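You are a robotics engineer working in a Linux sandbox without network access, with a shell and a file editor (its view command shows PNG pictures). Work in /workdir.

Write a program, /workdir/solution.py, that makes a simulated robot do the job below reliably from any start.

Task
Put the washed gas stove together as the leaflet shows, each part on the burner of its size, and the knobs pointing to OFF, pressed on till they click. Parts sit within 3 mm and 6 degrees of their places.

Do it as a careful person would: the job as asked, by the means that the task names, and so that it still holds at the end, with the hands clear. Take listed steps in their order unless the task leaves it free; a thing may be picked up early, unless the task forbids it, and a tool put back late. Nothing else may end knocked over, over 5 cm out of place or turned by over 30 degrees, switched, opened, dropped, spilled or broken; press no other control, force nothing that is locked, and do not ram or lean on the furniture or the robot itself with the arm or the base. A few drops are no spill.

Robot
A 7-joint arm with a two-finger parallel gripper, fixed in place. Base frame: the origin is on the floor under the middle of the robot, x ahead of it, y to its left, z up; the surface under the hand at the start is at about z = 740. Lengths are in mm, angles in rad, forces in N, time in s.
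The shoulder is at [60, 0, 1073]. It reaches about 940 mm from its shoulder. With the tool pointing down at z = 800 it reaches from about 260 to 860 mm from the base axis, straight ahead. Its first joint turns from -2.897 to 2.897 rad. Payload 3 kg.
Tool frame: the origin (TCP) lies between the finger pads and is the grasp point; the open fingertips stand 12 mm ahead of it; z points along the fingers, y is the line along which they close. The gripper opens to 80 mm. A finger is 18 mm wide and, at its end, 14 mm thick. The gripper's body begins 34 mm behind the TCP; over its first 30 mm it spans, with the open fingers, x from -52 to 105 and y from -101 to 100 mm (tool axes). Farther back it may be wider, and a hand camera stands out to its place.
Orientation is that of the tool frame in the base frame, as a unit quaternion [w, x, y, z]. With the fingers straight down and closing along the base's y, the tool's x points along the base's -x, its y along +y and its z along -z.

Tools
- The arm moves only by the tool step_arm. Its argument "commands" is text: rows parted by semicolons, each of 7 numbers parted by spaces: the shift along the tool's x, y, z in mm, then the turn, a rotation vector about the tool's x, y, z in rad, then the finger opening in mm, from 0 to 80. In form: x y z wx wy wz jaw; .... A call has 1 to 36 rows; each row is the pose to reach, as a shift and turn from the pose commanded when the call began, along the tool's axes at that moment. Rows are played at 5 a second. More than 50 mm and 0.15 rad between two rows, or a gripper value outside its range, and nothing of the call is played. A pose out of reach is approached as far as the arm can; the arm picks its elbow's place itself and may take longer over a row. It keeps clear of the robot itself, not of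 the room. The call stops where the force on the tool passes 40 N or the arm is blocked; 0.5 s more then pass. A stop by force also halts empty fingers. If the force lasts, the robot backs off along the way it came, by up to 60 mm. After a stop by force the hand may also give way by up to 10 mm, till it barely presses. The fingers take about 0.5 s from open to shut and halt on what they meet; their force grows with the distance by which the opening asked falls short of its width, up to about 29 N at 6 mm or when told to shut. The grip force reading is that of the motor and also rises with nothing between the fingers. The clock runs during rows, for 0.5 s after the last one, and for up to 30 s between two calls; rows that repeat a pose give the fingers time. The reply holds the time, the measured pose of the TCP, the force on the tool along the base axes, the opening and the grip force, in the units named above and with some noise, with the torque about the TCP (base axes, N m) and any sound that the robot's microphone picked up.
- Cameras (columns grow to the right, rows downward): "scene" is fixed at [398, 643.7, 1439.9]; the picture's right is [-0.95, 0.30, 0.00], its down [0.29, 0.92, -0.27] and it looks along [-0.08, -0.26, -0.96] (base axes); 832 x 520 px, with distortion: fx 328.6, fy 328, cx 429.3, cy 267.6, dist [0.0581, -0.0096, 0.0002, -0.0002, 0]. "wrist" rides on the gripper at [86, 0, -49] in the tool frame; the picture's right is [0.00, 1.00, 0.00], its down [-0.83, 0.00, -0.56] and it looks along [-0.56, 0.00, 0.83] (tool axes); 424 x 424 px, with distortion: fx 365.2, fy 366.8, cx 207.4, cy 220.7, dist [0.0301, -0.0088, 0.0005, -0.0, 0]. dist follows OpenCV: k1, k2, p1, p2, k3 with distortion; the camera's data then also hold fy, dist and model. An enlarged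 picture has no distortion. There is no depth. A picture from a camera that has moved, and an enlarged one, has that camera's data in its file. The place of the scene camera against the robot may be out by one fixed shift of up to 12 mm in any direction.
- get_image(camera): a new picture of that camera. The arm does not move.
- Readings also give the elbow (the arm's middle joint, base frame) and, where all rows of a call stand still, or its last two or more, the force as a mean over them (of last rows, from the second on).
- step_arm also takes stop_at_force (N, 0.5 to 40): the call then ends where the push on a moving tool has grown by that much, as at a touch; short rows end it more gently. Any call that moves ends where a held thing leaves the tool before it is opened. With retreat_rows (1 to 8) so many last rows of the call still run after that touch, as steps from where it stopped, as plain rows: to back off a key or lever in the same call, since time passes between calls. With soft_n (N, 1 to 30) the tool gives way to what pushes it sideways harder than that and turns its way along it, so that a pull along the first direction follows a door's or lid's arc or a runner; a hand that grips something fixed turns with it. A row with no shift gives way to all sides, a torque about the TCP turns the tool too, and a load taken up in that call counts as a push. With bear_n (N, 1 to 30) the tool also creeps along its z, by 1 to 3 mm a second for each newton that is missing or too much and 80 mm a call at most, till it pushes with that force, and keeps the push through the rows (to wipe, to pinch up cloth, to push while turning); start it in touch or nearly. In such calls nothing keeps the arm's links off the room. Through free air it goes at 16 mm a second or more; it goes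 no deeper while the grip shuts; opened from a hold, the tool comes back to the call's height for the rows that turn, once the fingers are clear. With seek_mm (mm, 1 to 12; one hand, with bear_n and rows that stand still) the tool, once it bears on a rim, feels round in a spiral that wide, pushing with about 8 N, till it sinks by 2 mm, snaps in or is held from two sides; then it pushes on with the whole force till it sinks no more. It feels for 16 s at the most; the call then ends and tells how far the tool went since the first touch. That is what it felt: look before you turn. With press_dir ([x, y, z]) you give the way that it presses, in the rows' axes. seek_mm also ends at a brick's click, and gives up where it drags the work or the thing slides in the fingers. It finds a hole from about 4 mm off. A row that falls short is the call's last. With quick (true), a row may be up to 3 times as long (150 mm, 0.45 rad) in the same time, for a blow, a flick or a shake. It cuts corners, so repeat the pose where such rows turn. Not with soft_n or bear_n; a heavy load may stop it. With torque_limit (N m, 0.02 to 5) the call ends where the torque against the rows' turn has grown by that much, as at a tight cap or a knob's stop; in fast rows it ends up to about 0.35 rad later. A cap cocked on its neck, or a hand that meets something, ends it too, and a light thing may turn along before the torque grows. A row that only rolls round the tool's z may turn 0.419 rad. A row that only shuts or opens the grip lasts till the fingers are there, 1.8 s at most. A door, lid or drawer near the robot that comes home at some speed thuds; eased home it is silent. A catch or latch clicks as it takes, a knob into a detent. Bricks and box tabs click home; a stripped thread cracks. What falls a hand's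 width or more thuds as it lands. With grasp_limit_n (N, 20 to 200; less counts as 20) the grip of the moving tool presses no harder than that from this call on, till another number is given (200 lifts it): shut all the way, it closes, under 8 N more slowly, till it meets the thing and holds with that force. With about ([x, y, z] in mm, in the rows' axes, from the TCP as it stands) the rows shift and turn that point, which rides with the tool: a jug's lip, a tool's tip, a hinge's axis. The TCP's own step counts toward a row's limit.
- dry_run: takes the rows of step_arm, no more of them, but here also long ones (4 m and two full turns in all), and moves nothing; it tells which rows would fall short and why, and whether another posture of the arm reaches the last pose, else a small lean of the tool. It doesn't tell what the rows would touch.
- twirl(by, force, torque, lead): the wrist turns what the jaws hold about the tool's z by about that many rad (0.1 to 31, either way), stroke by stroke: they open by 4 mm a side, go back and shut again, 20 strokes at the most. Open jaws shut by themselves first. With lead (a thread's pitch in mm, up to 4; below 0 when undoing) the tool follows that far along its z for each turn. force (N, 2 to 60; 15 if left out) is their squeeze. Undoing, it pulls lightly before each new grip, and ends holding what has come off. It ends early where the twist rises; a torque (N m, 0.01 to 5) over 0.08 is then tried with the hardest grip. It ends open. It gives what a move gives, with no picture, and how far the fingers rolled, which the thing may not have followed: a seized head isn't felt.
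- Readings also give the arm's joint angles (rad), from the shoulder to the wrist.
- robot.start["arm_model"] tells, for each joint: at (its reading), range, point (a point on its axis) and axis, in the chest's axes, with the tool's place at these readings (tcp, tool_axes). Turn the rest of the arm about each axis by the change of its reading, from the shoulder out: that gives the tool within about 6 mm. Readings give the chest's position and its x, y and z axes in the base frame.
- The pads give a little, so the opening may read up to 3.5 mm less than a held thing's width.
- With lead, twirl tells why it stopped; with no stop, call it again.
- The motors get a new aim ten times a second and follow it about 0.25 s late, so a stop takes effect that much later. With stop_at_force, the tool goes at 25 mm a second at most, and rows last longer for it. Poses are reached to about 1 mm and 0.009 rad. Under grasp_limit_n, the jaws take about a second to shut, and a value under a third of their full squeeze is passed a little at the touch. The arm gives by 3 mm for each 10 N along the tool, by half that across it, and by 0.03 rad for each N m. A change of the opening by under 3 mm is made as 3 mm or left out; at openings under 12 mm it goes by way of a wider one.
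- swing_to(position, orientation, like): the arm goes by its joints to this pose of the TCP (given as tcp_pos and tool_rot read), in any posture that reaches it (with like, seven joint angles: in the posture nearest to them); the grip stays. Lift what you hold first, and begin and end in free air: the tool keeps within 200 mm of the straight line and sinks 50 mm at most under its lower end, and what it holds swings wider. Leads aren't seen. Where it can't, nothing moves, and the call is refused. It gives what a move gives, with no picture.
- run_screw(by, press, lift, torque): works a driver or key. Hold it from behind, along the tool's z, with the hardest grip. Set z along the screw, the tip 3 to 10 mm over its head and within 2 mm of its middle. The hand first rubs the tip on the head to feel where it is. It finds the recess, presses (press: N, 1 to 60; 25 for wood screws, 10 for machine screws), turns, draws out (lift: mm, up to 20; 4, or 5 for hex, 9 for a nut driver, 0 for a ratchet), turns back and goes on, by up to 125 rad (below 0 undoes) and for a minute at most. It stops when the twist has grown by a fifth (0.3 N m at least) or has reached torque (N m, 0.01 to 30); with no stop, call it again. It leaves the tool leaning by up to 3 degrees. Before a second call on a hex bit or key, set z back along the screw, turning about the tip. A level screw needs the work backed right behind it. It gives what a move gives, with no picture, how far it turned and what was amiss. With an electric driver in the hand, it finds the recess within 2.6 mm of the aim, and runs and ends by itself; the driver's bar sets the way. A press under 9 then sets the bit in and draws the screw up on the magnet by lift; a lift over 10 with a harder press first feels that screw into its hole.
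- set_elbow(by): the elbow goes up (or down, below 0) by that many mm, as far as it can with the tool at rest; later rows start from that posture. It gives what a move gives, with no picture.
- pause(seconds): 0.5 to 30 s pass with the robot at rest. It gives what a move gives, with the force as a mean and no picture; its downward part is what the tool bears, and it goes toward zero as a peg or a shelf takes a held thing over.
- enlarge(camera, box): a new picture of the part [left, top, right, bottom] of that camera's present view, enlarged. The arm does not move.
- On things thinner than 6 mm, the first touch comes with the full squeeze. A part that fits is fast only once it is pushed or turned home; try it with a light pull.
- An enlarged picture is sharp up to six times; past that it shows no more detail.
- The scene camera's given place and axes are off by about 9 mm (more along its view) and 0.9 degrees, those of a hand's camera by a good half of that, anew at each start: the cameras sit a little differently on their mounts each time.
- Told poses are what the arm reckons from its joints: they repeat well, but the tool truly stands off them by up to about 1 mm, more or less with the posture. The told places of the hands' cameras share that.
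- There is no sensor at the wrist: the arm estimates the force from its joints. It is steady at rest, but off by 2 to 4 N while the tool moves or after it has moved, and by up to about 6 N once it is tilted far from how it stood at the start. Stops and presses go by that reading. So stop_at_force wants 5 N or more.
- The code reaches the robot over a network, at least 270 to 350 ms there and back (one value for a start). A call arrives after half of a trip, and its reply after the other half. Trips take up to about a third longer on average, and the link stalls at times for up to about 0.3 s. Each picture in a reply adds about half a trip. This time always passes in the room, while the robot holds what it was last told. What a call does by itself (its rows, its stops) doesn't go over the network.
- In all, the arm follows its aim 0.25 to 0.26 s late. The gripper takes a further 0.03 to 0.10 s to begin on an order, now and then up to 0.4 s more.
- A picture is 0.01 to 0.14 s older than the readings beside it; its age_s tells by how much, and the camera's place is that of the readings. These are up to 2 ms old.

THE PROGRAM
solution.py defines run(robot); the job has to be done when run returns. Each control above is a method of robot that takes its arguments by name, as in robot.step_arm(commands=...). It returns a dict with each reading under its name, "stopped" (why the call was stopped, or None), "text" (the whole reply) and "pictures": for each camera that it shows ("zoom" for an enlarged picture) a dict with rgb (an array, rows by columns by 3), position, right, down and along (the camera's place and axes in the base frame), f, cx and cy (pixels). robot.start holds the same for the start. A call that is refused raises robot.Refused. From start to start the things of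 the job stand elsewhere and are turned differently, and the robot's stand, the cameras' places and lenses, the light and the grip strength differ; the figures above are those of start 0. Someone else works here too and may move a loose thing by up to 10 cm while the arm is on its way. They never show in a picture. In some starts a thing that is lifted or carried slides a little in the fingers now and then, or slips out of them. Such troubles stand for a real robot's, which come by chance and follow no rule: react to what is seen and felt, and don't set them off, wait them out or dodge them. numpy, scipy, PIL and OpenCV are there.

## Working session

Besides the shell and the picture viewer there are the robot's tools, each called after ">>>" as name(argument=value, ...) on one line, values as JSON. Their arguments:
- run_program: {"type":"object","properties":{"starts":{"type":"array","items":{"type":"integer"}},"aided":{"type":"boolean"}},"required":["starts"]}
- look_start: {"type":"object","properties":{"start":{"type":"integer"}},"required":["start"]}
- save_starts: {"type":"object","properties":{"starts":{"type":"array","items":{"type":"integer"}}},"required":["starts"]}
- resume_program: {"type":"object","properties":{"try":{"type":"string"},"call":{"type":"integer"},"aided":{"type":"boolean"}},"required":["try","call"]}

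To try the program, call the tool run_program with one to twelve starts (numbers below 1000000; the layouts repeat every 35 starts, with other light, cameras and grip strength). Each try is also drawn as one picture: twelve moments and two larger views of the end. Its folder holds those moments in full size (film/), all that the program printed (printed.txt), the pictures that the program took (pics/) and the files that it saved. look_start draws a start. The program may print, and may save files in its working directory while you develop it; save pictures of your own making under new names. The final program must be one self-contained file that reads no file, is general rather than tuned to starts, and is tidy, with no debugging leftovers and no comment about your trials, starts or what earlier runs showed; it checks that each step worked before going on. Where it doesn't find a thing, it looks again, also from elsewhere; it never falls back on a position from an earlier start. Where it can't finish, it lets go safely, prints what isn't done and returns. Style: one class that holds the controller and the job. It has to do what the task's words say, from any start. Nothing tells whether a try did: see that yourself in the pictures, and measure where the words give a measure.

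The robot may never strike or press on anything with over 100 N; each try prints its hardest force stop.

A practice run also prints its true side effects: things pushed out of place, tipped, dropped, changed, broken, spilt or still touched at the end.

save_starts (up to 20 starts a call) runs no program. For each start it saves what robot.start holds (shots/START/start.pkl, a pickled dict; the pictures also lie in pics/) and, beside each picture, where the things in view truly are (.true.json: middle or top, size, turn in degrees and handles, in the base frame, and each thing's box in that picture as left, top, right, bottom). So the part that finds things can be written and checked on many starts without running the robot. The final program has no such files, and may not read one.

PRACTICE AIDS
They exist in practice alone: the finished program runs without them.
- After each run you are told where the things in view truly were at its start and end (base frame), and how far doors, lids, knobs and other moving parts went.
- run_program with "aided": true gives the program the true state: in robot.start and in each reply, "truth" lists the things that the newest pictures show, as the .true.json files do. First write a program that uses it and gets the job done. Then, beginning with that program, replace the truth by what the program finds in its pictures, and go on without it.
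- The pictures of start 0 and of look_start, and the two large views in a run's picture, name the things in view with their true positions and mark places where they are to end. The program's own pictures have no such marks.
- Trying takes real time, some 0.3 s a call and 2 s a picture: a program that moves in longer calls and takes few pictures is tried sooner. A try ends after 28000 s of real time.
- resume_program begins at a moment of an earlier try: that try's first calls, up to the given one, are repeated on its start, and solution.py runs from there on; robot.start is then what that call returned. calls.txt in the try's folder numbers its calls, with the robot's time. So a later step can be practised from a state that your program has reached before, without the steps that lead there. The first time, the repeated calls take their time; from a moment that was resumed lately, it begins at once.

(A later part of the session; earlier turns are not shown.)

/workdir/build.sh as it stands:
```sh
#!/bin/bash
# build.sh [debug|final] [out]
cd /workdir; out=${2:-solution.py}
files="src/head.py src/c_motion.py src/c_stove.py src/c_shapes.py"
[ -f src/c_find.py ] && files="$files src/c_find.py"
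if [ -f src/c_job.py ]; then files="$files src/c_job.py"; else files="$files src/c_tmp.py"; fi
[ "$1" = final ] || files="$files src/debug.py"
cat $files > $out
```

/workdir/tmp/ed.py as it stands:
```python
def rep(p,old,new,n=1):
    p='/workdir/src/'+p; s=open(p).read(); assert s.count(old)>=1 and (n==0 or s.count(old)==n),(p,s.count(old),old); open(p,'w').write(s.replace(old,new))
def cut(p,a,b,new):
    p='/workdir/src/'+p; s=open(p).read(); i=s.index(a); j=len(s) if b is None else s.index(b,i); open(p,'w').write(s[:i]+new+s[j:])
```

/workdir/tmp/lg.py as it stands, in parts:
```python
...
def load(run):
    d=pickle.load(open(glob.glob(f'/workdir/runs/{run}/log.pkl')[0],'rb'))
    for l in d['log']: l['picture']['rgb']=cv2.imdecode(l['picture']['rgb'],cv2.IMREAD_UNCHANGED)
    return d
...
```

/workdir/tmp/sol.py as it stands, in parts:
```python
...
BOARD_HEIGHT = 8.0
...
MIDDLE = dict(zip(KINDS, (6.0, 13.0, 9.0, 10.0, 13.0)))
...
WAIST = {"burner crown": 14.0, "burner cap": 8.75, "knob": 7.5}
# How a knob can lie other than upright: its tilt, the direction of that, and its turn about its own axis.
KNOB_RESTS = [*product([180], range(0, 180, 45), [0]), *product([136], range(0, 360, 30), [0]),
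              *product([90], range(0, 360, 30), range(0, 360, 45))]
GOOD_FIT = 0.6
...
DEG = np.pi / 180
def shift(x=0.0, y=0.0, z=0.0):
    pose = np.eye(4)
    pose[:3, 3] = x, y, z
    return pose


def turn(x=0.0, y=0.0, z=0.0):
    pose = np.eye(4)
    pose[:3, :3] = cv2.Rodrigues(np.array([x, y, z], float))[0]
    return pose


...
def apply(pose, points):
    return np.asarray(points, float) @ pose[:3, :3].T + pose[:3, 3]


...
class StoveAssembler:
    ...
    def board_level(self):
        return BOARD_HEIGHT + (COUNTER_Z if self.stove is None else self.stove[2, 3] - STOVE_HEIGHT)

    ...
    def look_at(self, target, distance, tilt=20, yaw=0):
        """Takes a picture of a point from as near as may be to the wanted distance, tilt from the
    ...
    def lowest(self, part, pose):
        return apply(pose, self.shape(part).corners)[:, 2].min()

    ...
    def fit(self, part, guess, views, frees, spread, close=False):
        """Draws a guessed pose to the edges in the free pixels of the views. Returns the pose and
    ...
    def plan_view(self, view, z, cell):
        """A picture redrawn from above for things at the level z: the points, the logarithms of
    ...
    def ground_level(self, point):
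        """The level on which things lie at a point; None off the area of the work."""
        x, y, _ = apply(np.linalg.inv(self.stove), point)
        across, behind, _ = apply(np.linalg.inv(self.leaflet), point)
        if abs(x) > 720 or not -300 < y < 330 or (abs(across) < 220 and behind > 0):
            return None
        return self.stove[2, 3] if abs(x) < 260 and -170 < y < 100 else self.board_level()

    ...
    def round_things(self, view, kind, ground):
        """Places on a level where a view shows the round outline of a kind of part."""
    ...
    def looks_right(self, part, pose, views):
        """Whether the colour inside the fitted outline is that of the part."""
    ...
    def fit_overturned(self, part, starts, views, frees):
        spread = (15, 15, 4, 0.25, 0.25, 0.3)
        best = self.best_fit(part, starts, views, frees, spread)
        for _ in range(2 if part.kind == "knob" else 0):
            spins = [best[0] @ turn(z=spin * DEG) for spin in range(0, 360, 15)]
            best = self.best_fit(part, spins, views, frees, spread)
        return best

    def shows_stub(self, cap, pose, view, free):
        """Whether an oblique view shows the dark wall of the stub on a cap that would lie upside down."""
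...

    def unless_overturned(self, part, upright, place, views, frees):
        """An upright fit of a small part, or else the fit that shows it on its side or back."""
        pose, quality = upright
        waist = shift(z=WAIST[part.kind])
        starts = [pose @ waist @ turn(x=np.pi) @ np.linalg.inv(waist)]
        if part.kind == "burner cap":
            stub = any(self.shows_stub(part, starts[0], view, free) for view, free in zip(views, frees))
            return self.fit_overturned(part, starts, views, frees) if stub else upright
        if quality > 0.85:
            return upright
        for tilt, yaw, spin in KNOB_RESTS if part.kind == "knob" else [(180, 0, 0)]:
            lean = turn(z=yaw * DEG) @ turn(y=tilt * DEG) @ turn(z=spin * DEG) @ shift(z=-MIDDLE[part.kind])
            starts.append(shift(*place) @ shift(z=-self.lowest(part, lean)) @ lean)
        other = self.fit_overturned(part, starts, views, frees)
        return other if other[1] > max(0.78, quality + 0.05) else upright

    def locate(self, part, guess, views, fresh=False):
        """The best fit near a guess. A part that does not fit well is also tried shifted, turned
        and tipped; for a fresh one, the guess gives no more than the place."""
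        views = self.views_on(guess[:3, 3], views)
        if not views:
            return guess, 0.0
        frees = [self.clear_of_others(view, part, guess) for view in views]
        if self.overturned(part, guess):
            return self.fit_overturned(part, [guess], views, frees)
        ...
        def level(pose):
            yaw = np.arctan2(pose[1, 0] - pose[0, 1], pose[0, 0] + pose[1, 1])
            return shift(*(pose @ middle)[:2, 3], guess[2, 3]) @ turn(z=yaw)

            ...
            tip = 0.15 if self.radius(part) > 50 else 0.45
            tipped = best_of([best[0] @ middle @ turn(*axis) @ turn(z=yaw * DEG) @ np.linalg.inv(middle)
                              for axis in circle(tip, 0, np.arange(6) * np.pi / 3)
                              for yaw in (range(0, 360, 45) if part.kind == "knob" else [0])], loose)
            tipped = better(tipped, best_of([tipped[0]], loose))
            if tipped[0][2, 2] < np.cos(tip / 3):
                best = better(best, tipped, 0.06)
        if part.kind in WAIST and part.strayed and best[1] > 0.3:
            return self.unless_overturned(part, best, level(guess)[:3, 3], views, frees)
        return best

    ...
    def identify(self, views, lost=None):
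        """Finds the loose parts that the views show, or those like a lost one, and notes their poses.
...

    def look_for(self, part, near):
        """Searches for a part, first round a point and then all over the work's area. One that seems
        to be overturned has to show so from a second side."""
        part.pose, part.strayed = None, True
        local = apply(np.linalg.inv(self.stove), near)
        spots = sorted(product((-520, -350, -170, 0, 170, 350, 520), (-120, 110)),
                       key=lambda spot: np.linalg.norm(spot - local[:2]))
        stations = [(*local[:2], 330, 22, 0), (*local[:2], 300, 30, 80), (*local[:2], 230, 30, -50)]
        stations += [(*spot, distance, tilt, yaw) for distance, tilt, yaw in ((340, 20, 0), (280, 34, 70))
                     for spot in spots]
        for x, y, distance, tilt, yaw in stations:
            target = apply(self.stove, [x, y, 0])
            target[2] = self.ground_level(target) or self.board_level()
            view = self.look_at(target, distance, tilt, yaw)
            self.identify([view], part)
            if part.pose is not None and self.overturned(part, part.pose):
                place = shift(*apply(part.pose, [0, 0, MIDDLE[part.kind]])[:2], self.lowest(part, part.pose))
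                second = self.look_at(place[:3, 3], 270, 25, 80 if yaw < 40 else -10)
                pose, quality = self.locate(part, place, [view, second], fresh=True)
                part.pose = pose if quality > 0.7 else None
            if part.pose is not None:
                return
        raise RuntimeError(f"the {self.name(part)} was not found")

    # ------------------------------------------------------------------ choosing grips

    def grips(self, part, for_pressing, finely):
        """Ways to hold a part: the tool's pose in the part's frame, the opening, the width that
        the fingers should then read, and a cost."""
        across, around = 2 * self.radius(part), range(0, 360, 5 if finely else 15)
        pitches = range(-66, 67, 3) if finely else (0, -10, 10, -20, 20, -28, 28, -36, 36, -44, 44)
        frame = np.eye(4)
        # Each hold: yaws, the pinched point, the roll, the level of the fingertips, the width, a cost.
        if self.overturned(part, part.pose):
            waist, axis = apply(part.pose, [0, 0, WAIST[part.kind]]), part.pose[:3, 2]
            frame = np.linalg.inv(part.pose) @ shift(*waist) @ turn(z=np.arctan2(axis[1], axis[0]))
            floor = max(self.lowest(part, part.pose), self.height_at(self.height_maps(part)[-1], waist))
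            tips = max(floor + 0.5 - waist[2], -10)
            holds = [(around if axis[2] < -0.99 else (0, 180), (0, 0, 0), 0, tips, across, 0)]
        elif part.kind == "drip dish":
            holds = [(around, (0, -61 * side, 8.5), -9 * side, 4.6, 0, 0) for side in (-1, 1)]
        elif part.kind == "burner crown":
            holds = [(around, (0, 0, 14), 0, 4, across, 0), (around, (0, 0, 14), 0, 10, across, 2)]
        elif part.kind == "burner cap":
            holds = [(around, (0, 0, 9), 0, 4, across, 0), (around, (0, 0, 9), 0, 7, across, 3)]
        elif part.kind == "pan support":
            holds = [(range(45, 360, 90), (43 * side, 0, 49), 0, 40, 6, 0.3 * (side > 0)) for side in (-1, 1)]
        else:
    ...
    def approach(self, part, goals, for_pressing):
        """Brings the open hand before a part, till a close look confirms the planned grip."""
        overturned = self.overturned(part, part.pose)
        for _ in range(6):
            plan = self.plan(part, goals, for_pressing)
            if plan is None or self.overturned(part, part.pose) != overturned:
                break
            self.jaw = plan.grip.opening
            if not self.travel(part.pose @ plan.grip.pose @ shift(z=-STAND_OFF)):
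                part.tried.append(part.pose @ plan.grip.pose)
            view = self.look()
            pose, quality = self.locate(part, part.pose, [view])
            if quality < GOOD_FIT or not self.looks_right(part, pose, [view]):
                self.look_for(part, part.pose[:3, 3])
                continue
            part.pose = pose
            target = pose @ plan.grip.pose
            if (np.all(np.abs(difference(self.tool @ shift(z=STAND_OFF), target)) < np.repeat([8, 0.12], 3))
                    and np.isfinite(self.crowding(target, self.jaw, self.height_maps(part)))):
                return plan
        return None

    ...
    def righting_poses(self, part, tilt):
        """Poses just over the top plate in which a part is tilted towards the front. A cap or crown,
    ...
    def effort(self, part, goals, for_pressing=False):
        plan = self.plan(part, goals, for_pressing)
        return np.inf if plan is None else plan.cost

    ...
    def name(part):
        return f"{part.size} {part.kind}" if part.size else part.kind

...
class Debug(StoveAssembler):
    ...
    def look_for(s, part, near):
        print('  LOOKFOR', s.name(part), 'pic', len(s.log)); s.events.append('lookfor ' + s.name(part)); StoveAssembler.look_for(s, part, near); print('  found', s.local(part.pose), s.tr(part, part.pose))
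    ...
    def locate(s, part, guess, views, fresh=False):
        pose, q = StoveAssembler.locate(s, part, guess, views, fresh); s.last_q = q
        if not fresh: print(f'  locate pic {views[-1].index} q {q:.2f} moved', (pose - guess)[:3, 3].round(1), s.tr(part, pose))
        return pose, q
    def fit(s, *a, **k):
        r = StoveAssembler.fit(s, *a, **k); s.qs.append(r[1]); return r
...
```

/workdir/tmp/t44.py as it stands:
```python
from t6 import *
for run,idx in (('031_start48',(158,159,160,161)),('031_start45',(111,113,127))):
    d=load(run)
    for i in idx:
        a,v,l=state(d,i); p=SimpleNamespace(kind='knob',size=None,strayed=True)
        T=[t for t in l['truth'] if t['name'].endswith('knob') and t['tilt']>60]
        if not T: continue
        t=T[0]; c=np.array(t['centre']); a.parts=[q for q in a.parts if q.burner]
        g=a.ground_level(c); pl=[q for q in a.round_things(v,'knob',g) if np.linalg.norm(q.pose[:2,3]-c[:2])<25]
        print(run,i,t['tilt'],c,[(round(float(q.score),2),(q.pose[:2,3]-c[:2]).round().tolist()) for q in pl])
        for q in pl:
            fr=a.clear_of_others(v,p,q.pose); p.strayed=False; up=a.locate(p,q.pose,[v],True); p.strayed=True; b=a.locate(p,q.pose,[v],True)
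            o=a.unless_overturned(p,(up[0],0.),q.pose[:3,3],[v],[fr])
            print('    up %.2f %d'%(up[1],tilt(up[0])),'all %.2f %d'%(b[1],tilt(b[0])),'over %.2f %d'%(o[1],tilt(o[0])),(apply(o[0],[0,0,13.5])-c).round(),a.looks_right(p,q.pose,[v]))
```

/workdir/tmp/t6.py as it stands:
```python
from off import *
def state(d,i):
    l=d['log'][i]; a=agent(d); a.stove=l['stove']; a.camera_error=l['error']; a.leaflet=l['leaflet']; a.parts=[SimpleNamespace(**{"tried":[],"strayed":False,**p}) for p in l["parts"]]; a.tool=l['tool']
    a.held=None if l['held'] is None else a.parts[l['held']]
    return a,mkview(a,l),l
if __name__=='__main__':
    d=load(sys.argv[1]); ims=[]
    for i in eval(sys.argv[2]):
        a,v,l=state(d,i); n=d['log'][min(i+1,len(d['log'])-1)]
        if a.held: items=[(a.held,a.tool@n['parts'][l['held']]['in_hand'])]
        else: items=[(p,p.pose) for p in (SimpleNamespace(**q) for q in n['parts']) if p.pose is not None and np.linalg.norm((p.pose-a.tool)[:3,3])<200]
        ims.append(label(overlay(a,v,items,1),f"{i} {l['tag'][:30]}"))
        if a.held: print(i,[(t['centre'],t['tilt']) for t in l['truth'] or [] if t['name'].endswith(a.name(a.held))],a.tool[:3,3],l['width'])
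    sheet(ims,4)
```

View /workdir/tmp/a.png

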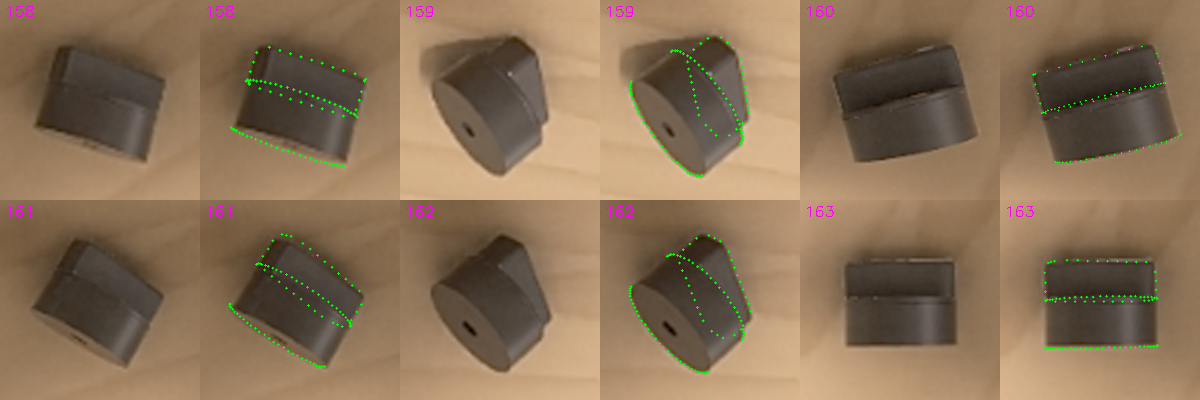

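```bash
cd /workdir/tmp && export OMP_NUM_THREADS=1 && python - <<'E'
from ed import *
cut('c_find.py','    def unless_overturned(','    def locate(','''    def unless_overturned(self, part, upright, places, views, frees):
        """An upright fit of a small part, or else the fit that shows it on its side or back."""
        pose, quality = upright
        waist = shift(z=WAIST[part.kind])
        starts = [] if part.kind == "knob" else [pose @ waist @ turn(x=np.pi) @ np.linalg.inv(waist)]
        if part.kind == "burner cap":
            stub = any(self.shows_stub(part, starts[0], view, free) for view, free in zip(views, frees))
            return self.fit_overturned(part, starts, views, frees) if stub else upright
        if quality > 0.85:
            return upright
        for tilt, yaw, spin in KNOB_RESTS if part.kind == "knob" else [(180, 0, 0)]:
            lean = turn(z=yaw * DEG) @ turn(y=tilt * DEG) @ turn(z=spin * DEG) @ shift(z=-MIDDLE[part.kind])
            starts += [shift(*place[:3, 3]) @ shift(z=-self.lowest(part, lean)) @ lean for place in places]
        other = self.fit_overturned(part, starts, views, frees)
        return other if other[1] > max(0.76, quality + 0.05) else upright

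''')
rep('c_find.py','self.unless_overturned(part, best, level(guess)[:3, 3], views, frees)','self.unless_overturned(part, best, (level(guess), level(best[0])), views, frees)')
rep('head.py','*product([136], range(0, 360, 30), [0])','*product([134], range(0, 360, 15), [0])')
cut('c_find.py','    def look_for(',None,'''    def look_for(self, part, near):
        """Searches for a part, first round a point and then all over the work's area. A small one,
        which other things may resemble, is also looked at from a second side."""
        part.strayed = True
        local = apply(np.linalg.inv(self.stove), near)
        spots = sorted(product((-520, -350, -170, 0, 170, 350, 520), (-120, 110)),
                       key=lambda spot: np.linalg.norm(spot - local[:2]))
        stations = [(*local[:2], 330, 22, 0), (*local[:2], 300, 30, 80), (*local[:2], 230, 30, -50)]
        stations += [(*spot, distance, tilt, yaw) for distance, tilt, yaw in ((340, 20, 0), (280, 34, 70))
                     for spot in spots]
        best = None, GOOD_FIT
        for x, y, distance, tilt, yaw in stations:
            target = apply(self.stove, [x, y, 0])
            target[2] = self.ground_level(target) or self.board_level()
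            part.pose = None
            view = self.look_at(target, distance, tilt, yaw)
            self.identify([view], part)
            if part.pose is None:
                continue
            if part.kind not in WAIST:
                return
            place = shift(*apply(part.pose, [0, 0, MIDDLE[part.kind]])[:2], self.lowest(part, part.pose))
            second = self.look_at(place[:3, 3], 270, 25, 80 if yaw < 40 else -10)
            best = max(best, self.locate(part, place, [view, second], fresh=True), key=lambda fit: fit[1])
            if best[1] > 0.74:
                break
        part.pose = best[0]
        if part.pose is None:
            raise RuntimeError(f"the {self.name(part)} was not found")

''')
rep('c_job.py','if quality < GOOD_FIT or not self.looks_right(part, pose, [view]):','if quality < GOOD_FIT or not (part.strayed or self.looks_right(part, pose, [view])):')
rep('c_job.py','''            tips = max(floor + 0.5 - waist[2], -10)
            holds = [(around if axis[2] < -0.99 else (0, 180), (0, 0, 0), 0, tips, across, 0)]
''','''            holds = [(around if axis[2] < -0.99 else (0, 180), (0, 0, 0), 0, max(floor + 0.5 - waist[2], -depth),
                      across, cost) for depth, cost in ((10, 0), (4, 3))]
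''')
E
../build.sh debug tmp/sol.py; sed -i 's/o=a.unless_overturned(p,(up\[0\],0.),q.pose\[:3,3\],\[v\],\[fr\])/o=b/' t44.py; python t44.py; cat > t46.py <<'E'
from t6 import *
for run,i in (('031_start45',113),('031_start45',127)):
    d=load(run); a,v,l=state(d,i); 
    pv=d['log'][112]['parts']; 
    p=[q for q in a.parts if q.pose is None][0]; p.strayed=True; a.identify([v],p); print(tilt(p.pose))
    for t in (25,50,90): print(t,a.effort(p,a.righting_poses(p,t)))
E
python t46.py
```

```text
031_start48 158 134 [ 734. -584.  754.] [(0.47, [-8.0, 3.0])]
    up 0.59 23 all 0.59 23 over 0.59 23 [-3.  0.  7.] True
031_start48 159 134 [ 734. -584.  754.] [(0.53, [-18.0, -8.0])]
    up 0.58 0 all 0.58 0 over 0.58 0 [ 1. -3.  1.] True
031_start48 160 134 [ 734. -584.  754.] [(0.51, [0.0, -2.0]), (0.46, [-7.0, 12.0])]
    up 0.73 37 all 0.73 37 over 0.73 37 [ 3. -5. -2.] True
    up 0.73 37 all 0.73 37 over 0.73 37 [ 3. -5. -2.] True
031_start48 161 134 [ 734. -584.  754.] [(0.49, [-10.0, 2.0])]
    up 0.60 27 all 0.80 134 over 0.80 134 [-8.  4.  8.] True
031_start45 111 90 [286. 413. 824.] [(0.39, [-4.0, -2.0]), (0.35, [8.0, 17.0])]
    up 0.50 26 all 0.79 81 over 0.79 81 [0. 2. 2.] True
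    up 0.52 0 all 0.52 0 over 0.52 0 [ 7. 19. -4.] True
031_start45 113 90 [286. 413. 824.] [(0.38, [-3.0, -3.0]), (0.34, [4.0, 12.0])]
    up 0.55 29 all 0.84 85 over 0.84 85 [4. 5. 2.] True
    up 0.65 32 all 0.65 32 over 0.65 32 [  7.  15. -14.] True
031_start45 127 90 [286. 413. 824.] [(0.38, [-3.0, -2.0]), (0.35, [6.0, 14.0])]
    up 0.58 23 all 0.79 84 over 0.79 84 [3. 4. 2.] True
    up 0.60 23 all 0.60 23 over 0.60 23 [ 6. 14. -4.] True
135.05900908749086
25 inf
50 inf
90 inf
133.05235989156543
25 inf
50 inf
90 10.158604820012066
```

```bash
cd /workdir && python - <<'E'
import glob,re
for f in sorted(glob.glob('runs/0[12]*/diag.txt'))+sorted(glob.glob('runs/031*/diag.txt')):
    r=f.split('/')[1]
    if r[:3] in ('026','027','028','023','024'): continue
    L=open(f).read().split('\n'); out=[]
    for i,l in enumerate(L):
        if 'left the tool' in l:
            name=next((x.split('LOOKFOR')[1].split(' pic')[0] for x in L[i:i+4] if 'LOOKFOR' in x),'?'); fo=next((x for x in L[i:i+8] if x.startswith('  found')),'')
            out.append((name.strip(),re.sub(r'vs truth \[.*?\]','',fo)[8:55]))
    if out: print(r,out,'|',L[-2][:30])
print(len(glob.glob('runs/0[12]*/diag.txt')))
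E
grep -l "left the tool" runs/025*/calls.txt | wc -l; grep -c "left the tool" runs/025*/calls.txt
```

```text
018_start1 [('medium burner crown', '[-402. -161.  -59.]  tilt 0.2/0 dyaw 0.0'), ('knob', '[291.  61. -58.]  tilt 0.2/0 dyaw -1.0')] | The stove is put together.
018_start2 [('medium burner cap', '[320.  -5. -59.]  tilt 0.3/0 dyaw 0.0'), ('pan support', '[-373.  -34.  -58.]  tilt 0.3/0 dyaw 0.2'), ('knob', '[397.  72. -58.]  tilt 0.1/0 dyaw -0.4')] | The stove is put together.
018_start3 [('small burner cap', '[329.  81. -59.]  tilt 0.1/0 dyaw 0.0')] | The stove is put together.
018_start7 [('large burner cap', '[415.   4. -59.]  tilt 0.2/0 dyaw 0.0')] | The stove is put together.
020_start12 [('pan support', '[-528. -118.  -58.]  tilt 0.1/0 dyaw 0.1'), ('knob', '[426. 119. -59.]  tilt 0.0/0 dyaw 1.6')] | The stove is put together.
021_start23 [('large burner cap', '[410. -14. -59.]  tilt 0.3/0 dyaw 0.0')] | The stove is put together.
022_start51 [('pan support', '[-355.  -20.  -58.]  tilt 0.2/0 dyaw -0.2')] | The stove is put together.
022_start66 [('medium burner cap', '[321.  -6. -59.]  tilt 0.2/0 dyaw 0.0'), ('pan support', '[-529.   54.  -58.]  tilt 0.4/0 dyaw 0.1')] | The stove is put together.
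029_start42 [('large burner cap', '[-111. -214.  -52.]  tilt 178.3/180 dyaw 0.0')] | Not done: large burner cap, pa
031_start48 [('large burner crown', '[-399.   97.  -59.]  tilt 0.1/0 dyaw 0.0'), ('knob', '[411. 238. -65.]  tilt 37.5/134 dyaw 24.4')] | Not done: knob
031_start50 [('small burner cap', '[276.  71. -65.]  tilt 28.9/28 dyaw 0.0')] | Not done: small burner cap, pa
53
0
runs/025_start100/calls.txt:0
runs/025_start101/calls.txt:0
runs/025_start102/calls.txt:0
runs/025_start103/calls.txt:0
runs/025_start104/calls.txt:0
runs/025_start105/calls.txt:0
runs/025_start106/calls.txt:0
runs/025_start107/calls.txt:0
runs/025_start108/calls.txt:0
runs/025_start109/calls.txt:0
```

```bash
cd /workdir/tmp && export OMP_NUM_THREADS=1 && python - <<'E'
from ed import *
cut('c_find.py','    def unless_overturned(','    def locate(','''    def knob_rests(self, view, place):
        """The poses in which an overturned knob may make the dark patch that a view shows at a place."""
        rests = []
        for ground in place[2], place[2] - BOARD_HEIGHT:
            points, logs, seen = self.plan_view(view, ground + 16, 1.5)
            middle = place[:2]
            for _ in range(3):
                near = seen & (np.linalg.norm(points[..., :2] - middle, axis=2) < 30)
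                if near.any():
                    middle = points[near][logs[near, 0] <= np.percentile(logs[near, 0], [10, 90]).mean(), :2].mean(0)
            for tilt, yaw, spin in KNOB_RESTS:
                lean = turn(z=yaw * DEG) @ turn(y=tilt * DEG) @ turn(z=spin * DEG) @ shift(z=-11)
                rests.append(shift(*middle, ground - self.lowest(self.parts[-1], lean)) @ lean)
        return rests

    def unless_overturned(self, part, upright, place, views, frees):
        """An upright fit of a small part at a place, or else the fit that shows it on its side or back."""
        pose, quality = upright
        flipped = pose @ shift(z=2 * WAIST[part.kind]) @ turn(x=np.pi)
        if part.kind == "burner cap":
            stub = any(self.shows_stub(part, flipped, view, free) for view, free in zip(views, frees))
            return self.fit_overturned(part, [flipped], views, frees) if stub else upright
        if quality > 0.85:
            return upright
        level = shift(*pose[:2, 3], place[2] + 20) @ turn(x=np.pi)
        starts = self.knob_rests(views[0], place) if part.kind == "knob" else [flipped, level]
        other = self.fit_overturned(part, starts, views, frees)
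        return other if other[1] > max(0.76, quality + 0.05) else upright

''')
rep('c_find.py','(level(guess), level(best[0])), views, frees)','level(guess)[:3, 3], views, frees)')
E
../build.sh debug tmp/sol.py; cat > t47.py <<'E'
from t6 import *
S=[('031_start48',(158,159,160,161,162,163)),('031_start45',(111,112,113,125,127)),('028_start37',(45,47,53,63)),('028_start38',(53,)),('028_start42',(50,)),('026_start0',(57,58,59,60)),('026_start31',(56,57,58,59)),('030_start44',(70,71)),('030_start39',(67,68,78,79,80))]
for run,idx in S[int(sys.argv[1])::2]:
    d=load(run); res=[]; prev=None
    for i in idx:
        a,v,l=state(d,i); p=SimpleNamespace(kind='knob',size=None,strayed=True)
        T=[t for t in l['truth'] if t['name'].endswith('knob') and t['tilt']>60]
        if not T: continue
        t=T[0]; c=np.array(t['centre']); a.parts=[q for q in a.parts if q.burner]; t0=time.time()
        g=a.ground_level(c); pl=[q for q in a.round_things(v,'knob',g) if np.linalg.norm(q.pose[:2,3]-c[:2])<25]
        if not pl: res.append(f'{i} noplace'); continue
        b=max((a.locate(p,q.pose,[v],True) for q in pl),key=lambda f:f[1]); s=f'{i}: q{b[1]:.2f} {tilt(b[0]):.0f}/{t["tilt"]} e{np.linalg.norm((apply(b[0],[0,0,13.5])-c)):.0f}'
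        if prev is not None:
            place=shift(*apply(b[0],[0,0,13])[:2],a.lowest(p,b[0])); j=a.locate(p,place,[v,prev],True); s+=f' J q{j[1]:.2f} {tilt(j[0]):.0f} e{np.linalg.norm((apply(j[0],[0,0,13.5])-c)):.0f}'
        prev=v; res.append(s+f' {time.time()-t0:.0f}s')
    print(run,' | '.join(res),flush=True)
E
(python t47.py 0 > o1.txt 2>&1 &) ; timeout 560 python t47.py 1 > o2.txt 2>&1; sleep 60; cat o1.txt o2.txt
```

```text
031_start48 158: q0.86 129/134 e2 2s | 159: q0.91 133/134 e1 J q0.88 133 e1 5s | 160: q0.90 135/134 e1 J q0.50 0 e4 7s | 161: q0.83 132/134 e2 J q0.59 30 e4 6s | 162: q0.97 133/134 e1 J q0.92 133 e1 5s | 163: q0.85 44/134 e7 J q0.51 48 e12 4s
Traceback (most recent call last):
  File "/workdir/tmp/t47.py", line 12, in <module>
    b=max((a.locate(p,q.pose,[v],True) for q in pl),key=lambda f:f[1]); s=f'{i}: q{b[1]:.2f} {tilt(b[0]):.0f}/{t["tilt"]} e{np.linalg.norm((apply(b[0],[0,0,13.5])-c)):.0f}'
  File "/workdir/tmp/t47.py", line 12, in <genexpr>
    b=max((a.locate(p,q.pose,[v],True) for q in pl),key=lambda f:f[1]); s=f'{i}: q{b[1]:.2f} {tilt(b[0]):.0f}/{t["tilt"]} e{np.linalg.norm((apply(b[0],[0,0,13.5])-c)):.0f}'
           ~~~~~~~~^^^^^^^^^^^^^^^^^^^
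  File "/workdir/tmp/sol.py", line 886, in locate
    return self.unless_overturned(part, best, level(guess)[:3, 3], views, frees)
           ~~~~~~~~~~~~~~~~~~~~~~^^^^^^^^^^^^^^^^^^^^^^^^^^^^^^^^^^^^^^^^^^^^^^^
  File "/workdir/tmp/sol.py", line 843, in unless_overturned
    starts = self.knob_rests(views[0], place) if part.kind == "knob" else [flipped, level]
             ~~~~~~~~~~~~~~~^^^^^^^^^^^^^^^^^
  File "/workdir/tmp/sol.py", line 830, in knob_rests
    rests.append(shift(*middle, ground - self.lowest(self.parts[-1], lean)) @ lean)
                                                     ~~~~~~~~~~^^^^
IndexError: list index out of range
031_start45 111: q0.52 0/90 e21 4s | 112: q0.99 91/90 e8 J q0.40 0 e12 5s | 113: q0.65 33/90 e22 J q0.46 0 e28 7s | 125: q0.48 0/90 e7 J q0.62 10 e11 6s | 127: q0.60 23/90 e16 J q0.50 0 e17 8s
Traceback (most recent call last):
  File "/workdir/tmp/t47.py", line 12, in <module>
    b=max((a.locate(p,q.pose,[v],True) for q in pl),key=lambda f:f[1]); s=f'{i}: q{b[1]:.2f} {tilt(b[0]):.0f}/{t["tilt"]} e{np.linalg.norm((apply(b[0],[0,0,13.5])-c)):.0f}'
  File "/workdir/tmp/t47.py", line 12, in <genexpr>
    b=max((a.locate(p,q.pose,[v],True) for q in pl),key=lambda f:f[1]); s=f'{i}: q{b[1]:.2f} {tilt(b[0]):.0f}/{t["tilt"]} e{np.linalg.norm((apply(b[0],[0,0,13.5])-c)):.0f}'
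           ~~~~~~~~^^^^^^^^^^^^^^^^^^^
  File "/workdir/tmp/sol.py", line 886, in locate
    return self.unless_overturned(part, best, level(guess)[:3, 3], views, frees)
           ~~~~~~~~~~~~~~~~~~~~~~^^^^^^^^^^^^^^^^^^^^^^^^^^^^^^^^^^^^^^^^^^^^^^^
  File "/workdir/tmp/sol.py", line 843, in unless_overturned
    starts = self.knob_rests(views[0], place) if part.kind == "knob" else [flipped, level]
             ~~~~~~~~~~~~~~~^^^^^^^^^^^^^^^^^
  File "/workdir/tmp/sol.py", line 830, in knob_rests
    rests.append(shift(*middle, ground - self.lowest(self.parts[-1], lean)) @ lean)
                                                     ~~~~~~~~~~^^^^
IndexError: list index out of range
```

```bash
cd /workdir/tmp && export OMP_NUM_THREADS=1 && python - <<'E'
from ed import *
cut('c_find.py','    def knob_rests(','    def unless_overturned(','''    def dark_middle(self, view, place, ground):
        """The middle of the dark patch that a knob makes near a place, taken down to the ground."""
        points, logs, seen = self.plan_view(view, ground + 16, 1.5)
        middle = place[:2]
        for _ in range(3):
            near = seen & (np.linalg.norm(points[..., :2] - middle, axis=2) < 30)
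            if near.any():
                middle = points[near][logs[near, 0] <= np.percentile(logs[near, 0], [10, 90]).mean(), :2].mean(0)
        return np.r_[middle, ground]

''')
rep('c_find.py','''        level = shift(*pose[:2, 3], place[2] + 20) @ turn(x=np.pi)
        starts = self.knob_rests(views[0], place) if part.kind == "knob" else [flipped, level]
''','''        starts = [flipped, shift(*pose[:2, 3], place[2] + 20) @ turn(x=np.pi)]
        if part.kind == "knob":
            places = [place, *(self.dark_middle(views[0], place, place[2] - drop) for drop in (0, BOARD_HEIGHT))]
            leans = [turn(z=yaw * DEG) @ turn(y=tilt * DEG) @ turn(z=spin * DEG) @ shift(z=-11)
                     for tilt, yaw, spin in KNOB_RESTS]
            starts = [shift(*spot) @ shift(z=-self.lowest(part, lean)) @ lean for spot, lean in product(places, leans)]
''')
rep('c_find.py','''            second = self.look_at(place[:3, 3], 270, 25, 80 if yaw < 40 else -10)
            best = max(best, self.locate(part, place, [view, second], fresh=True), key=lambda fit: fit[1])
''','''            views = [view, self.look_at(place[:3, 3], 270, 25, 80 if yaw < 40 else -10)]
            best = max(best, self.locate(part, part.pose, views), self.locate(part, place, views, fresh=True),
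                       key=lambda fit: fit[1])
''')
E
../build.sh debug tmp/sol.py; sed -i 's/j=a.locate(p,place,\[v,prev\],True);/j=a.locate(p,place,[v,prev],True); k=a.locate(p,b[0],[v,prev]); s+=f" K q{k[1]:.2f} {tilt(k[0]):.0f}";/' t47.py
(python t47.py 0 > o1.txt 2>&1 &) ; timeout 500 python t47.py 1 > o2.txt 2>&1; sleep 30; cat o1.txt o2.txt
```

```text
031_start48 158: q0.86 129/134 e2 3s | 159: q0.91 133/134 e1 K q0.88 132 J q0.88 132 e1 8s | 160: q0.90 135/134 e1 K q0.74 133 J q0.50 0 e4 10s | 161: q0.76 133/134 e13 K q0.74 138 J q0.59 29 e4 7s | 162: q0.97 133/134 e1 K q0.92 133 J q0.92 133 e1 8s | 163: q0.85 44/134 e7 K q0.95 133 J q0.51 48 e12 10s
028_start37 45: q0.98 89/88 e8 3s | 47: q0.95 89/88 e9 K q0.89 87 J q0.88 87 e5 8s | 53: q0.99 89/88 e8 K q0.94 88 J q0.94 88 e7 8s | 63: q0.99 89/88 e9 K q0.96 88 J q0.96 88 e6 8s
028_start42 50: q0.96 84/83 e6 3s
026_start31 56: q0.97 90/90 e3 3s | 57: q0.98 90/90 e9 K q0.89 89 J q0.88 89 e2 7s | 58: q0.97 90/90 e2 K q0.90 89 J q0.28 0 e6 3s | 59: q0.41 0/90 e13 K q0.80 89 J q0.77 88 e2 12s
031_start45 111: q0.81 81/90 e3 5s | 112: q0.99 91/90 e8 K q0.69 90 J q0.40 0 e12 7s | 113: q0.84 84/90 e6 K q0.80 88 J q0.80 88 e1 10s | 125: q0.87 90/90 e3 K q0.80 86 J q0.80 86 e3 8s | 127: q0.77 87/90 e3 K q0.73 86 J q0.52 0 e11 12s
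028_start38 53: q0.98 88/88 e8 3s
026_start0 57: q0.98 89/89 e2 3s | 58: q0.95 91/89 e8 K q0.95 89 J q0.95 89 e1 8s | 59: q0.93 90/89 e2 K q0.92 89 J q0.92 89 e1 8s | 60: q0.92 85/89 e7 K q0.71 87 J q0.26 0 e13 3s
030_start44 70: q0.91 82/85 e6 3s | 71: q0.94 85/85 e1 K q0.79 84 J q0.78 85 e1 8s
```

```bash
cd /workdir/tmp && export OMP_NUM_THREADS=1 && python - <<'E'
from ed import *
rep('c_find.py','''            places = [place, *(self.dark_middle(views[0], place, place[2] - drop) for drop in (0, BOARD_HEIGHT))]
''','''            drops = (0, BOARD_HEIGHT) if place[2] < self.board_level() + 4 else (0,)
            places = [place, *(self.dark_middle(views[0], place, place[2] - drop) for drop in drops)]
''')
E
../build.sh debug tmp/sol.py; cat sol.py ../src/exp4.py > ../solution.py; python -c "
import ast;ast.parse(open('/workdir/solution.py').read()); print('ok')"
```

```text
ok
```

>>> run_program(starts=[45,48,52,53,54,55], aided=true)

```text
start 45: the program ran to its end; ended at 1220 s after 428 calls; force stops 0; side effects: none; picture: runs/032_start45/film.png
truly, at the start (base frame, mm): gas stove middle [401.0, 370.0, 782.0], turned -45.0 degrees; large drip dish middle [839.0, 52.0, 754.0], turned -45.0 degrees; large burner crown middle [223.0, 760.0, 758.0], turned -45.0 degrees; large burner cap middle [732.0, 117.0, 755.0], turned -45.0 degrees; pan support middle [-21.0, 700.0, 775.0], turned -45.0 degrees; small drip dish middle [730.0, -58.0, 754.0], turned -45.0 degrees; small burner crown middle [3.0, 549.0, 754.0], turned -99.0 degrees; small burner cap middle [742.0, 209.0, 755.0], turned 54.0 degrees; pan support middle [156.0, 643.0, 775.0], turned -30.0 degrees; medium drip dish middle [612.0, 53.0, 754.0], turned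 -45.0 degrees; medium burner crown middle [93.0, 525.0, 758.0], turned -45.0 degrees; medium burner cap middle [658.0, 177.0, 755.0], turned -45.0 degrees; pan support middle [99.0, 820.0, 775.0], turned -15.0 degrees; stove knob middle [279.0, 697.0, 761.0], turned -45.0 degrees; stove knob middle [874.0, 206.0, 761.0], turned 13.0 degrees; stove knob middle [753.0, 352.0, 753.0], turned 68.0 degrees
truly, at the end (base frame, mm): gas stove middle [401.0, 370.0, 782.0], turned -45.0 degrees; large drip dish middle [301.0, 510.0, 812.0], turned 54.0 degrees; large burner crown middle [300.0, 510.0, 826.0], turned 137.0 degrees; large burner cap middle [299.0, 511.0, 837.0], turned -76.0 degrees; pan support middle [301.0, 511.0, 833.0], turned -135.0 degrees; small drip dish middle [421.0, 389.0, 812.0], turned -126.0 degrees; small burner crown middle [420.0, 389.0, 826.0], turned -123.0 degrees; small burner cap middle [419.0, 388.0, 837.0], turned 9.0 degrees; pan support middle [540.0, 268.0, 833.0], turned -135.0 degrees; medium drip dish middle [539.0, 269.0, 812.0], turned -27.0 degrees; medium burner crown middle [539.0, 268.0, 826.0], turned -90.0 degrees; medium burner cap middle [539.0, 269.0, 837.0], turned -123.0 degrees; pan support middle [420.0, 389.0, 833.0], turned 45.0 degrees; stove knob middle [446.0, 176.0, 823.0], turned -45.0 degrees; stove knob middle [327.0, 297.0, 823.0], turned -45.0 degrees; stove knob middle [208.0, 418.0, 823.0], turned -45.0 degrees
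 The stove is put together. lookfor small crown x2, DROPPED small crown 178/180 e2, turned small crown True, lookfor medium cap x2, DROPPED medium cap 176/180 e4, turned medium cap True, aside, lookfor knob x2, DROPPED knob 128/0 e162, turned knob True x1
calls 428 pics 145 sim 1220.0 cpu 206

start 48: the program ran to its end; ended at 1112 s after 413 calls; force stops 0; side effects: none; picture: runs/032_start48/film.png
truly, at the start (base frame, mm): gas stove middle [470.0, -170.0, 782.0], turned -90.0 degrees; large drip dish middle [530.0, -707.0, 754.0], turned -90.0 degrees; large burner crown middle [595.0, 230.0, 758.0], turned -90.0 degrees; large burner cap middle [500.0, -585.0, 755.0], turned -90.0 degrees; pan support middle [380.0, 360.0, 775.0], turned -90.0 degrees; small drip dish middle [375.0, -707.0, 754.0], turned -90.0 degrees; small burner crown middle [313.0, 239.0, 758.0], turned -15.0 degrees; small burner cap middle [570.0, -473.0, 755.0], turned 2.0 degrees; pan support middle [465.0, 195.0, 775.0], turned -75.0 degrees; medium drip dish middle [345.0, -540.0, 754.0], turned -93.0 degrees; medium burner crown middle [337.0, 155.0, 758.0], turned -90.0 degrees; medium burner cap middle [476.0, -477.0, 755.0], turned -170.0 degrees; pan support middle [550.0, 360.0, 775.0], turned -60.0 degrees; stove knob middle [590.0, 145.0, 761.0], turned -90.0 degrees; stove knob middle [678.0, -593.0, 759.0], turned -106.0 degrees; stove knob middle [600.0, -547.0, 761.0], turned -69.0 degrees
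truly, at the end (base frame, mm): gas stove middle [470.0, -170.0, 782.0], turned -90.0 degrees; large drip dish middle [497.0, 0.0, 812.0], turned -157.0 degrees; large burner crown middle [496.0, -1.0, 826.0], turned -45.0 degrees; large burner cap middle [495.0, 0.0, 837.0], turned -106.0 degrees; pan support middle [497.0, -341.0, 833.0], turned -179.0 degrees; small drip dish middle [497.0, -170.0, 812.0], turned 15.0 degrees; small burner crown middle [496.0, -170.0, 826.0], turned -94.0 degrees; small burner cap middle [496.0, -169.0, 837.0], turned 2.0 degrees; pan support middle [496.0, -170.0, 833.0], turned -90.0 degrees; medium drip dish middle [497.0, -340.0, 812.0], turned -129.0 degrees; medium burner crown middle [496.0, -341.0, 826.0], turned -88.0 degrees; medium burner cap middle [496.0, -340.0, 837.0], turned -169.0 degrees; pan support middle [496.0, 0.0, 833.0], turned -90.0 degrees; stove knob middle [366.0, 0.0, 823.0], turned -90.0 degrees; stove knob middle [366.0, -340.0, 823.0], turned -90.0 degrees; stove knob middle [366.0, -170.0, 823.0], turned -90.0 degrees
 The stove is put together. lookfor medium crown x2, DROPPED medium crown 166/166 e2, turned medium crown True, lookfor large cap, DROPPED large cap 0/0 e7, lookfor small cap, aside, lookfor knob x2, DROPPED knob 89/90 e1, turned knob True x1
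calls 413 pics 142 sim 1112.0 cpu 89

start 52: the program ran to its end; ended at 1984 s after 606 calls; force stops 0; side effects: none; picture: runs/032_start52/film.png
truly, at the start (base frame, mm): gas stove middle [417.0, 318.0, 782.0], turned -45.0 degrees; large drip dish middle [839.0, -19.0, 754.0], turned -45.0 degrees; large burner crown middle [223.0, 689.0, 758.0], turned -45.0 degrees; large burner cap middle [732.0, 46.0, 755.0], turned -45.0 degrees; pan support middle [-21.0, 629.0, 775.0], turned -45.0 degrees; small drip dish middle [730.0, -129.0, 754.0], turned -45.0 degrees; small burner crown middle [32.0, 513.0, 758.0], turned -45.0 degrees; small burner cap middle [701.0, 163.0, 755.0], turned 91.0 degrees; pan support middle [155.0, 573.0, 775.0], turned -30.0 degrees; medium drip dish middle [590.0, -36.0, 754.0], turned 155.0 degrees; medium burner crown middle [93.0, 454.0, 758.0], turned -45.0 degrees; medium burner cap middle [638.0, 96.0, 755.0], turned 52.0 degrees; pan support middle [99.0, 750.0, 775.0], turned -15.0 degrees; stove knob middle [279.0, 626.0, 761.0], turned -45.0 degrees; stove knob middle [863.0, 106.0, 761.0], turned -25.0 degrees; stove knob middle [820.0, 166.0, 761.0], turned -80.0 degrees
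truly, at the end (base frame, mm): gas stove middle [417.0, 318.0, 782.0], turned -45.0 degrees; large drip dish middle [317.0, 457.0, 812.0], turned -159.0 degrees; large burner crown middle [315.0, 457.0, 826.0], turned -90.0 degrees; large burner cap middle [315.0, 457.0, 837.0], turned 15.0 degrees; pan support middle [436.0, 336.0, 833.0], turned -135.0 degrees; small drip dish middle [437.0, 337.0, 812.0], turned -135.0 degrees; small burner crown middle [436.0, 337.0, 826.0], turned -125.0 degrees; small burner cap middle [436.0, 337.0, 837.0], turned 90.0 degrees; pan support middle [556.0, 216.0, 833.0], turned -135.0 degrees; medium drip dish middle [556.0, 217.0, 812.0], turned 117.0 degrees; medium burner crown middle [556.0, 216.0, 826.0], turned -121.0 degrees; medium burner cap middle [557.0, 216.0, 837.0], turned -98.0 degrees; pan support middle [316.0, 457.0, 833.0], turned 45.0 degrees; stove knob middle [344.0, 245.0, 823.0], turned -45.0 degrees; stove knob middle [458.0, 201.0, 824.0], turned 45.0 degrees; stove knob middle [223.0, 365.0, 823.0], turned -45.0 degrees
 Not done: knob lookfor small crown, DROPPED small crown 0/0 e3, lookfor medium cap x2, DROPPED medium cap 176/180 e4, turned medium cap True, aside x7, lookfor knob x23, DROPPED knob 90/90 e2, turned knob False x7, FAIL knob x13, room knob x5, moved knob, turned knob True x1
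calls 606 pics 239 sim 1983.3 cpu 598

start 53: the program ran to its end; ended at 1535 s after 474 calls; force stops 0; side effects: none; picture: runs/032_start53/film.png
truly, at the start (base frame, mm): gas stove middle [536.0, 293.0, 782.0], turned -45.0 degrees; large drip dish middle [945.0, -54.0, 754.0], turned -45.0 degrees; large burner crown middle [329.0, 654.0, 758.0], turned -45.0 degrees; large burner cap middle [838.0, 11.0, 755.0], turned -45.0 degrees; pan support middle [85.0, 594.0, 775.0], turned -45.0 degrees; small drip dish middle [836.0, -164.0, 754.0], turned -45.0 degrees; small burner crown middle [138.0, 477.0, 758.0], turned -45.0 degrees; small burner cap middle [827.0, 120.0, 755.0], turned -45.0 degrees; pan support middle [262.0, 537.0, 775.0], turned -30.0 degrees; medium drip dish middle [696.0, -74.0, 754.0], turned 106.0 degrees; medium burner crown middle [187.0, 385.0, 758.0], turned 135.0 degrees; medium burner cap middle [764.0, 71.0, 755.0], turned -45.0 degrees; pan support middle [205.0, 714.0, 775.0], turned -15.0 degrees; stove knob middle [385.0, 590.0, 761.0], turned -45.0 degrees; stove knob middle [909.0, 196.0, 758.0], turned -55.0 degrees; stove knob middle [887.0, 74.0, 761.0], turned -60.0 degrees
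truly, at the end (base frame, mm): gas stove middle [536.0, 293.0, 782.0], turned -45.0 degrees; large drip dish middle [433.0, 431.0, 812.0], turned -54.0 degrees; large burner crown middle [434.0, 430.0, 826.0], turned -136.0 degrees; large burner cap middle [434.0, 430.0, 837.0], turned 60.0 degrees; pan support middle [434.0, 432.0, 833.0], turned -134.0 degrees; small drip dish middle [555.0, 311.0, 812.0], turned 52.0 degrees; small burner crown middle [555.0, 311.0, 826.0], turned 15.0 degrees; small burner cap middle [555.0, 311.0, 837.0], turned -74.0 degrees; pan support middle [676.0, 193.0, 833.0], turned -134.0 degrees; medium drip dish middle [676.0, 193.0, 812.0], turned 60.0 degrees; medium burner crown middle [675.0, 192.0, 826.0], turned 31.0 degrees; medium burner cap middle [676.0, 192.0, 837.0], turned -89.0 degrees; pan support middle [555.0, 312.0, 833.0], turned -44.0 degrees; stove knob middle [342.0, 338.0, 823.0], turned -44.0 degrees; stove knob middle [463.0, 218.0, 823.0], turned -45.0 degrees; stove knob middle [577.0, 177.0, 824.0], turned -137.0 degrees
 Not done: knob lookfor large crown, DROPPED large crown 0/0 e4, lookfor small cap, DROPPED small cap 0/0 e6, aside x5, lookfor knob x22, DROPPED knob 89/90 e2, turned knob False x7, FAIL knob x9, room knob x2
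calls 474 pics 174 sim 1534.8 cpu 384

start 54: the program ran to its end; ended at 1038 s after 387 calls; force stops 0; side effects: none; picture: runs/032_start54/film.png
truly, at the start (base frame, mm): gas stove middle [417.0, 389.0, 782.0], turned -45.0 degrees; large drip dish middle [839.0, 52.0, 754.0], turned -45.0 degrees; large burner crown middle [223.0, 760.0, 758.0], turned -45.0 degrees; large burner cap middle [706.0, 100.0, 755.0], turned 144.0 degrees; pan support middle [-21.0, 700.0, 775.0], turned -45.0 degrees; small drip dish middle [689.0, -84.0, 754.0], turned 134.0 degrees; small burner crown middle [12.0, 540.0, 754.0], turned -69.0 degrees; small burner cap middle [721.0, 226.0, 755.0], turned -45.0 degrees; pan support middle [156.0, 643.0, 775.0], turned -30.0 degrees; medium drip dish middle [573.0, 33.0, 754.0], turned 1.0 degrees; medium burner crown middle [93.0, 525.0, 758.0], turned -45.0 degrees; medium burner cap middle [658.0, 177.0, 755.0], turned -45.0 degrees; pan support middle [99.0, 820.0, 775.0], turned -15.0 degrees; stove knob middle [303.0, 723.0, 761.0], turned 47.0 degrees; stove knob middle [776.0, 281.0, 761.0], turned -158.0 degrees; stove knob middle [690.0, 372.0, 753.0], turned -128.0 degrees
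truly, at the end (base frame, mm): gas stove middle [417.0, 389.0, 782.0], turned -45.0 degrees; large drip dish middle [315.0, 527.0, 812.0], turned -88.0 degrees; large burner crown middle [316.0, 528.0, 826.0], turned -79.0 degrees; large burner cap middle [316.0, 528.0, 837.0], turned 99.0 degrees; pan support middle [315.0, 528.0, 833.0], turned -135.0 degrees; small drip dish middle [436.0, 409.0, 812.0], turned 54.0 degrees; small burner crown middle [436.0, 408.0, 826.0], turned -114.0 degrees; small burner cap middle [436.0, 407.0, 837.0], turned -80.0 degrees; pan support middle [556.0, 286.0, 833.0], turned -135.0 degrees; medium drip dish middle [555.0, 288.0, 812.0], turned -39.0 degrees; medium burner crown middle [555.0, 286.0, 826.0], turned -150.0 degrees; medium burner cap middle [556.0, 287.0, 837.0], turned -45.0 degrees; pan support middle [437.0, 408.0, 833.0], turned 45.0 degrees; stove knob middle [344.0, 315.0, 823.0], turned -45.0 degrees; stove knob middle [223.0, 436.0, 823.0], turned -45.0 degrees; stove knob middle [464.0, 195.0, 823.0], turned -45.0 degrees
 The stove is put together. lookfor large crown, DROPPED large crown 0/0 e5, lookfor small cap, DROPPED small cap 0/0 e8, aside x2, lookfor knob, DROPPED knob 0/0 e1 x1
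calls 387 pics 130 sim 1037.7 cpu 82

start 55: the program ran to its end; ended at 1055 s after 394 calls; force stops 0; side effects: none; picture: runs/032_start55/film.png
truly, at the start (base frame, mm): gas stove middle [417.0, 318.0, 782.0], turned -45.0 degrees; large drip dish middle [839.0, -19.0, 754.0], turned -45.0 degrees; large burner crown middle [223.0, 689.0, 758.0], turned -45.0 degrees; large burner cap middle [732.0, 46.0, 755.0], turned -45.0 degrees; pan support middle [-21.0, 629.0, 775.0], turned -45.0 degrees; small drip dish middle [718.0, -158.0, 754.0], turned -39.0 degrees; small burner crown middle [32.0, 513.0, 758.0], turned -45.0 degrees; small burner cap middle [721.0, 156.0, 755.0], turned -45.0 degrees; pan support middle [155.0, 573.0, 775.0], turned -30.0 degrees; medium drip dish middle [612.0, -18.0, 754.0], turned -45.0 degrees; medium burner crown middle [93.0, 454.0, 758.0], turned -45.0 degrees; medium burner cap middle [658.0, 106.0, 755.0], turned -45.0 degrees; pan support middle [99.0, 750.0, 775.0], turned -15.0 degrees; stove knob middle [298.0, 624.0, 761.0], turned 37.0 degrees; stove knob middle [902.0, 84.0, 761.0], turned -36.0 degrees; stove knob middle [805.0, 164.0, 761.0], turned -15.0 degrees
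truly, at the end (base frame, mm): gas stove middle [417.0, 318.0, 782.0], turned -45.0 degrees; large drip dish middle [316.0, 457.0, 812.0], turned -72.0 degrees; large burner crown middle [316.0, 457.0, 826.0], turned -45.0 degrees; large burner cap middle [316.0, 457.0, 837.0], turned -44.0 degrees; pan support middle [436.0, 336.0, 833.0], turned -135.0 degrees; small drip dish middle [436.0, 338.0, 812.0], turned 75.0 degrees; small burner crown middle [435.0, 336.0, 826.0], turned -105.0 degrees; small burner cap middle [436.0, 336.0, 837.0], turned -90.0 degrees; pan support middle [556.0, 216.0, 833.0], turned -135.0 degrees; medium drip dish middle [556.0, 217.0, 812.0], turned -62.0 degrees; medium burner crown middle [556.0, 216.0, 826.0], turned -119.0 degrees; medium burner cap middle [557.0, 215.0, 837.0], turned -45.0 degrees; pan support middle [316.0, 457.0, 833.0], turned 45.0 degrees; stove knob middle [223.0, 365.0, 823.0], turned -45.0 degrees; stove knob middle [344.0, 245.0, 823.0], turned -45.0 degrees; stove knob middle [464.0, 125.0, 823.0], turned -45.0 degrees
 The stove is put together. lookfor medium crown, DROPPED medium crown 0/0 e3, lookfor large cap, DROPPED large cap 0/0 e5, aside x2, lookfor knob, DROPPED knob 0/0 e0 x1
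calls 394 pics 130 sim 1054.5 cpu 80
```

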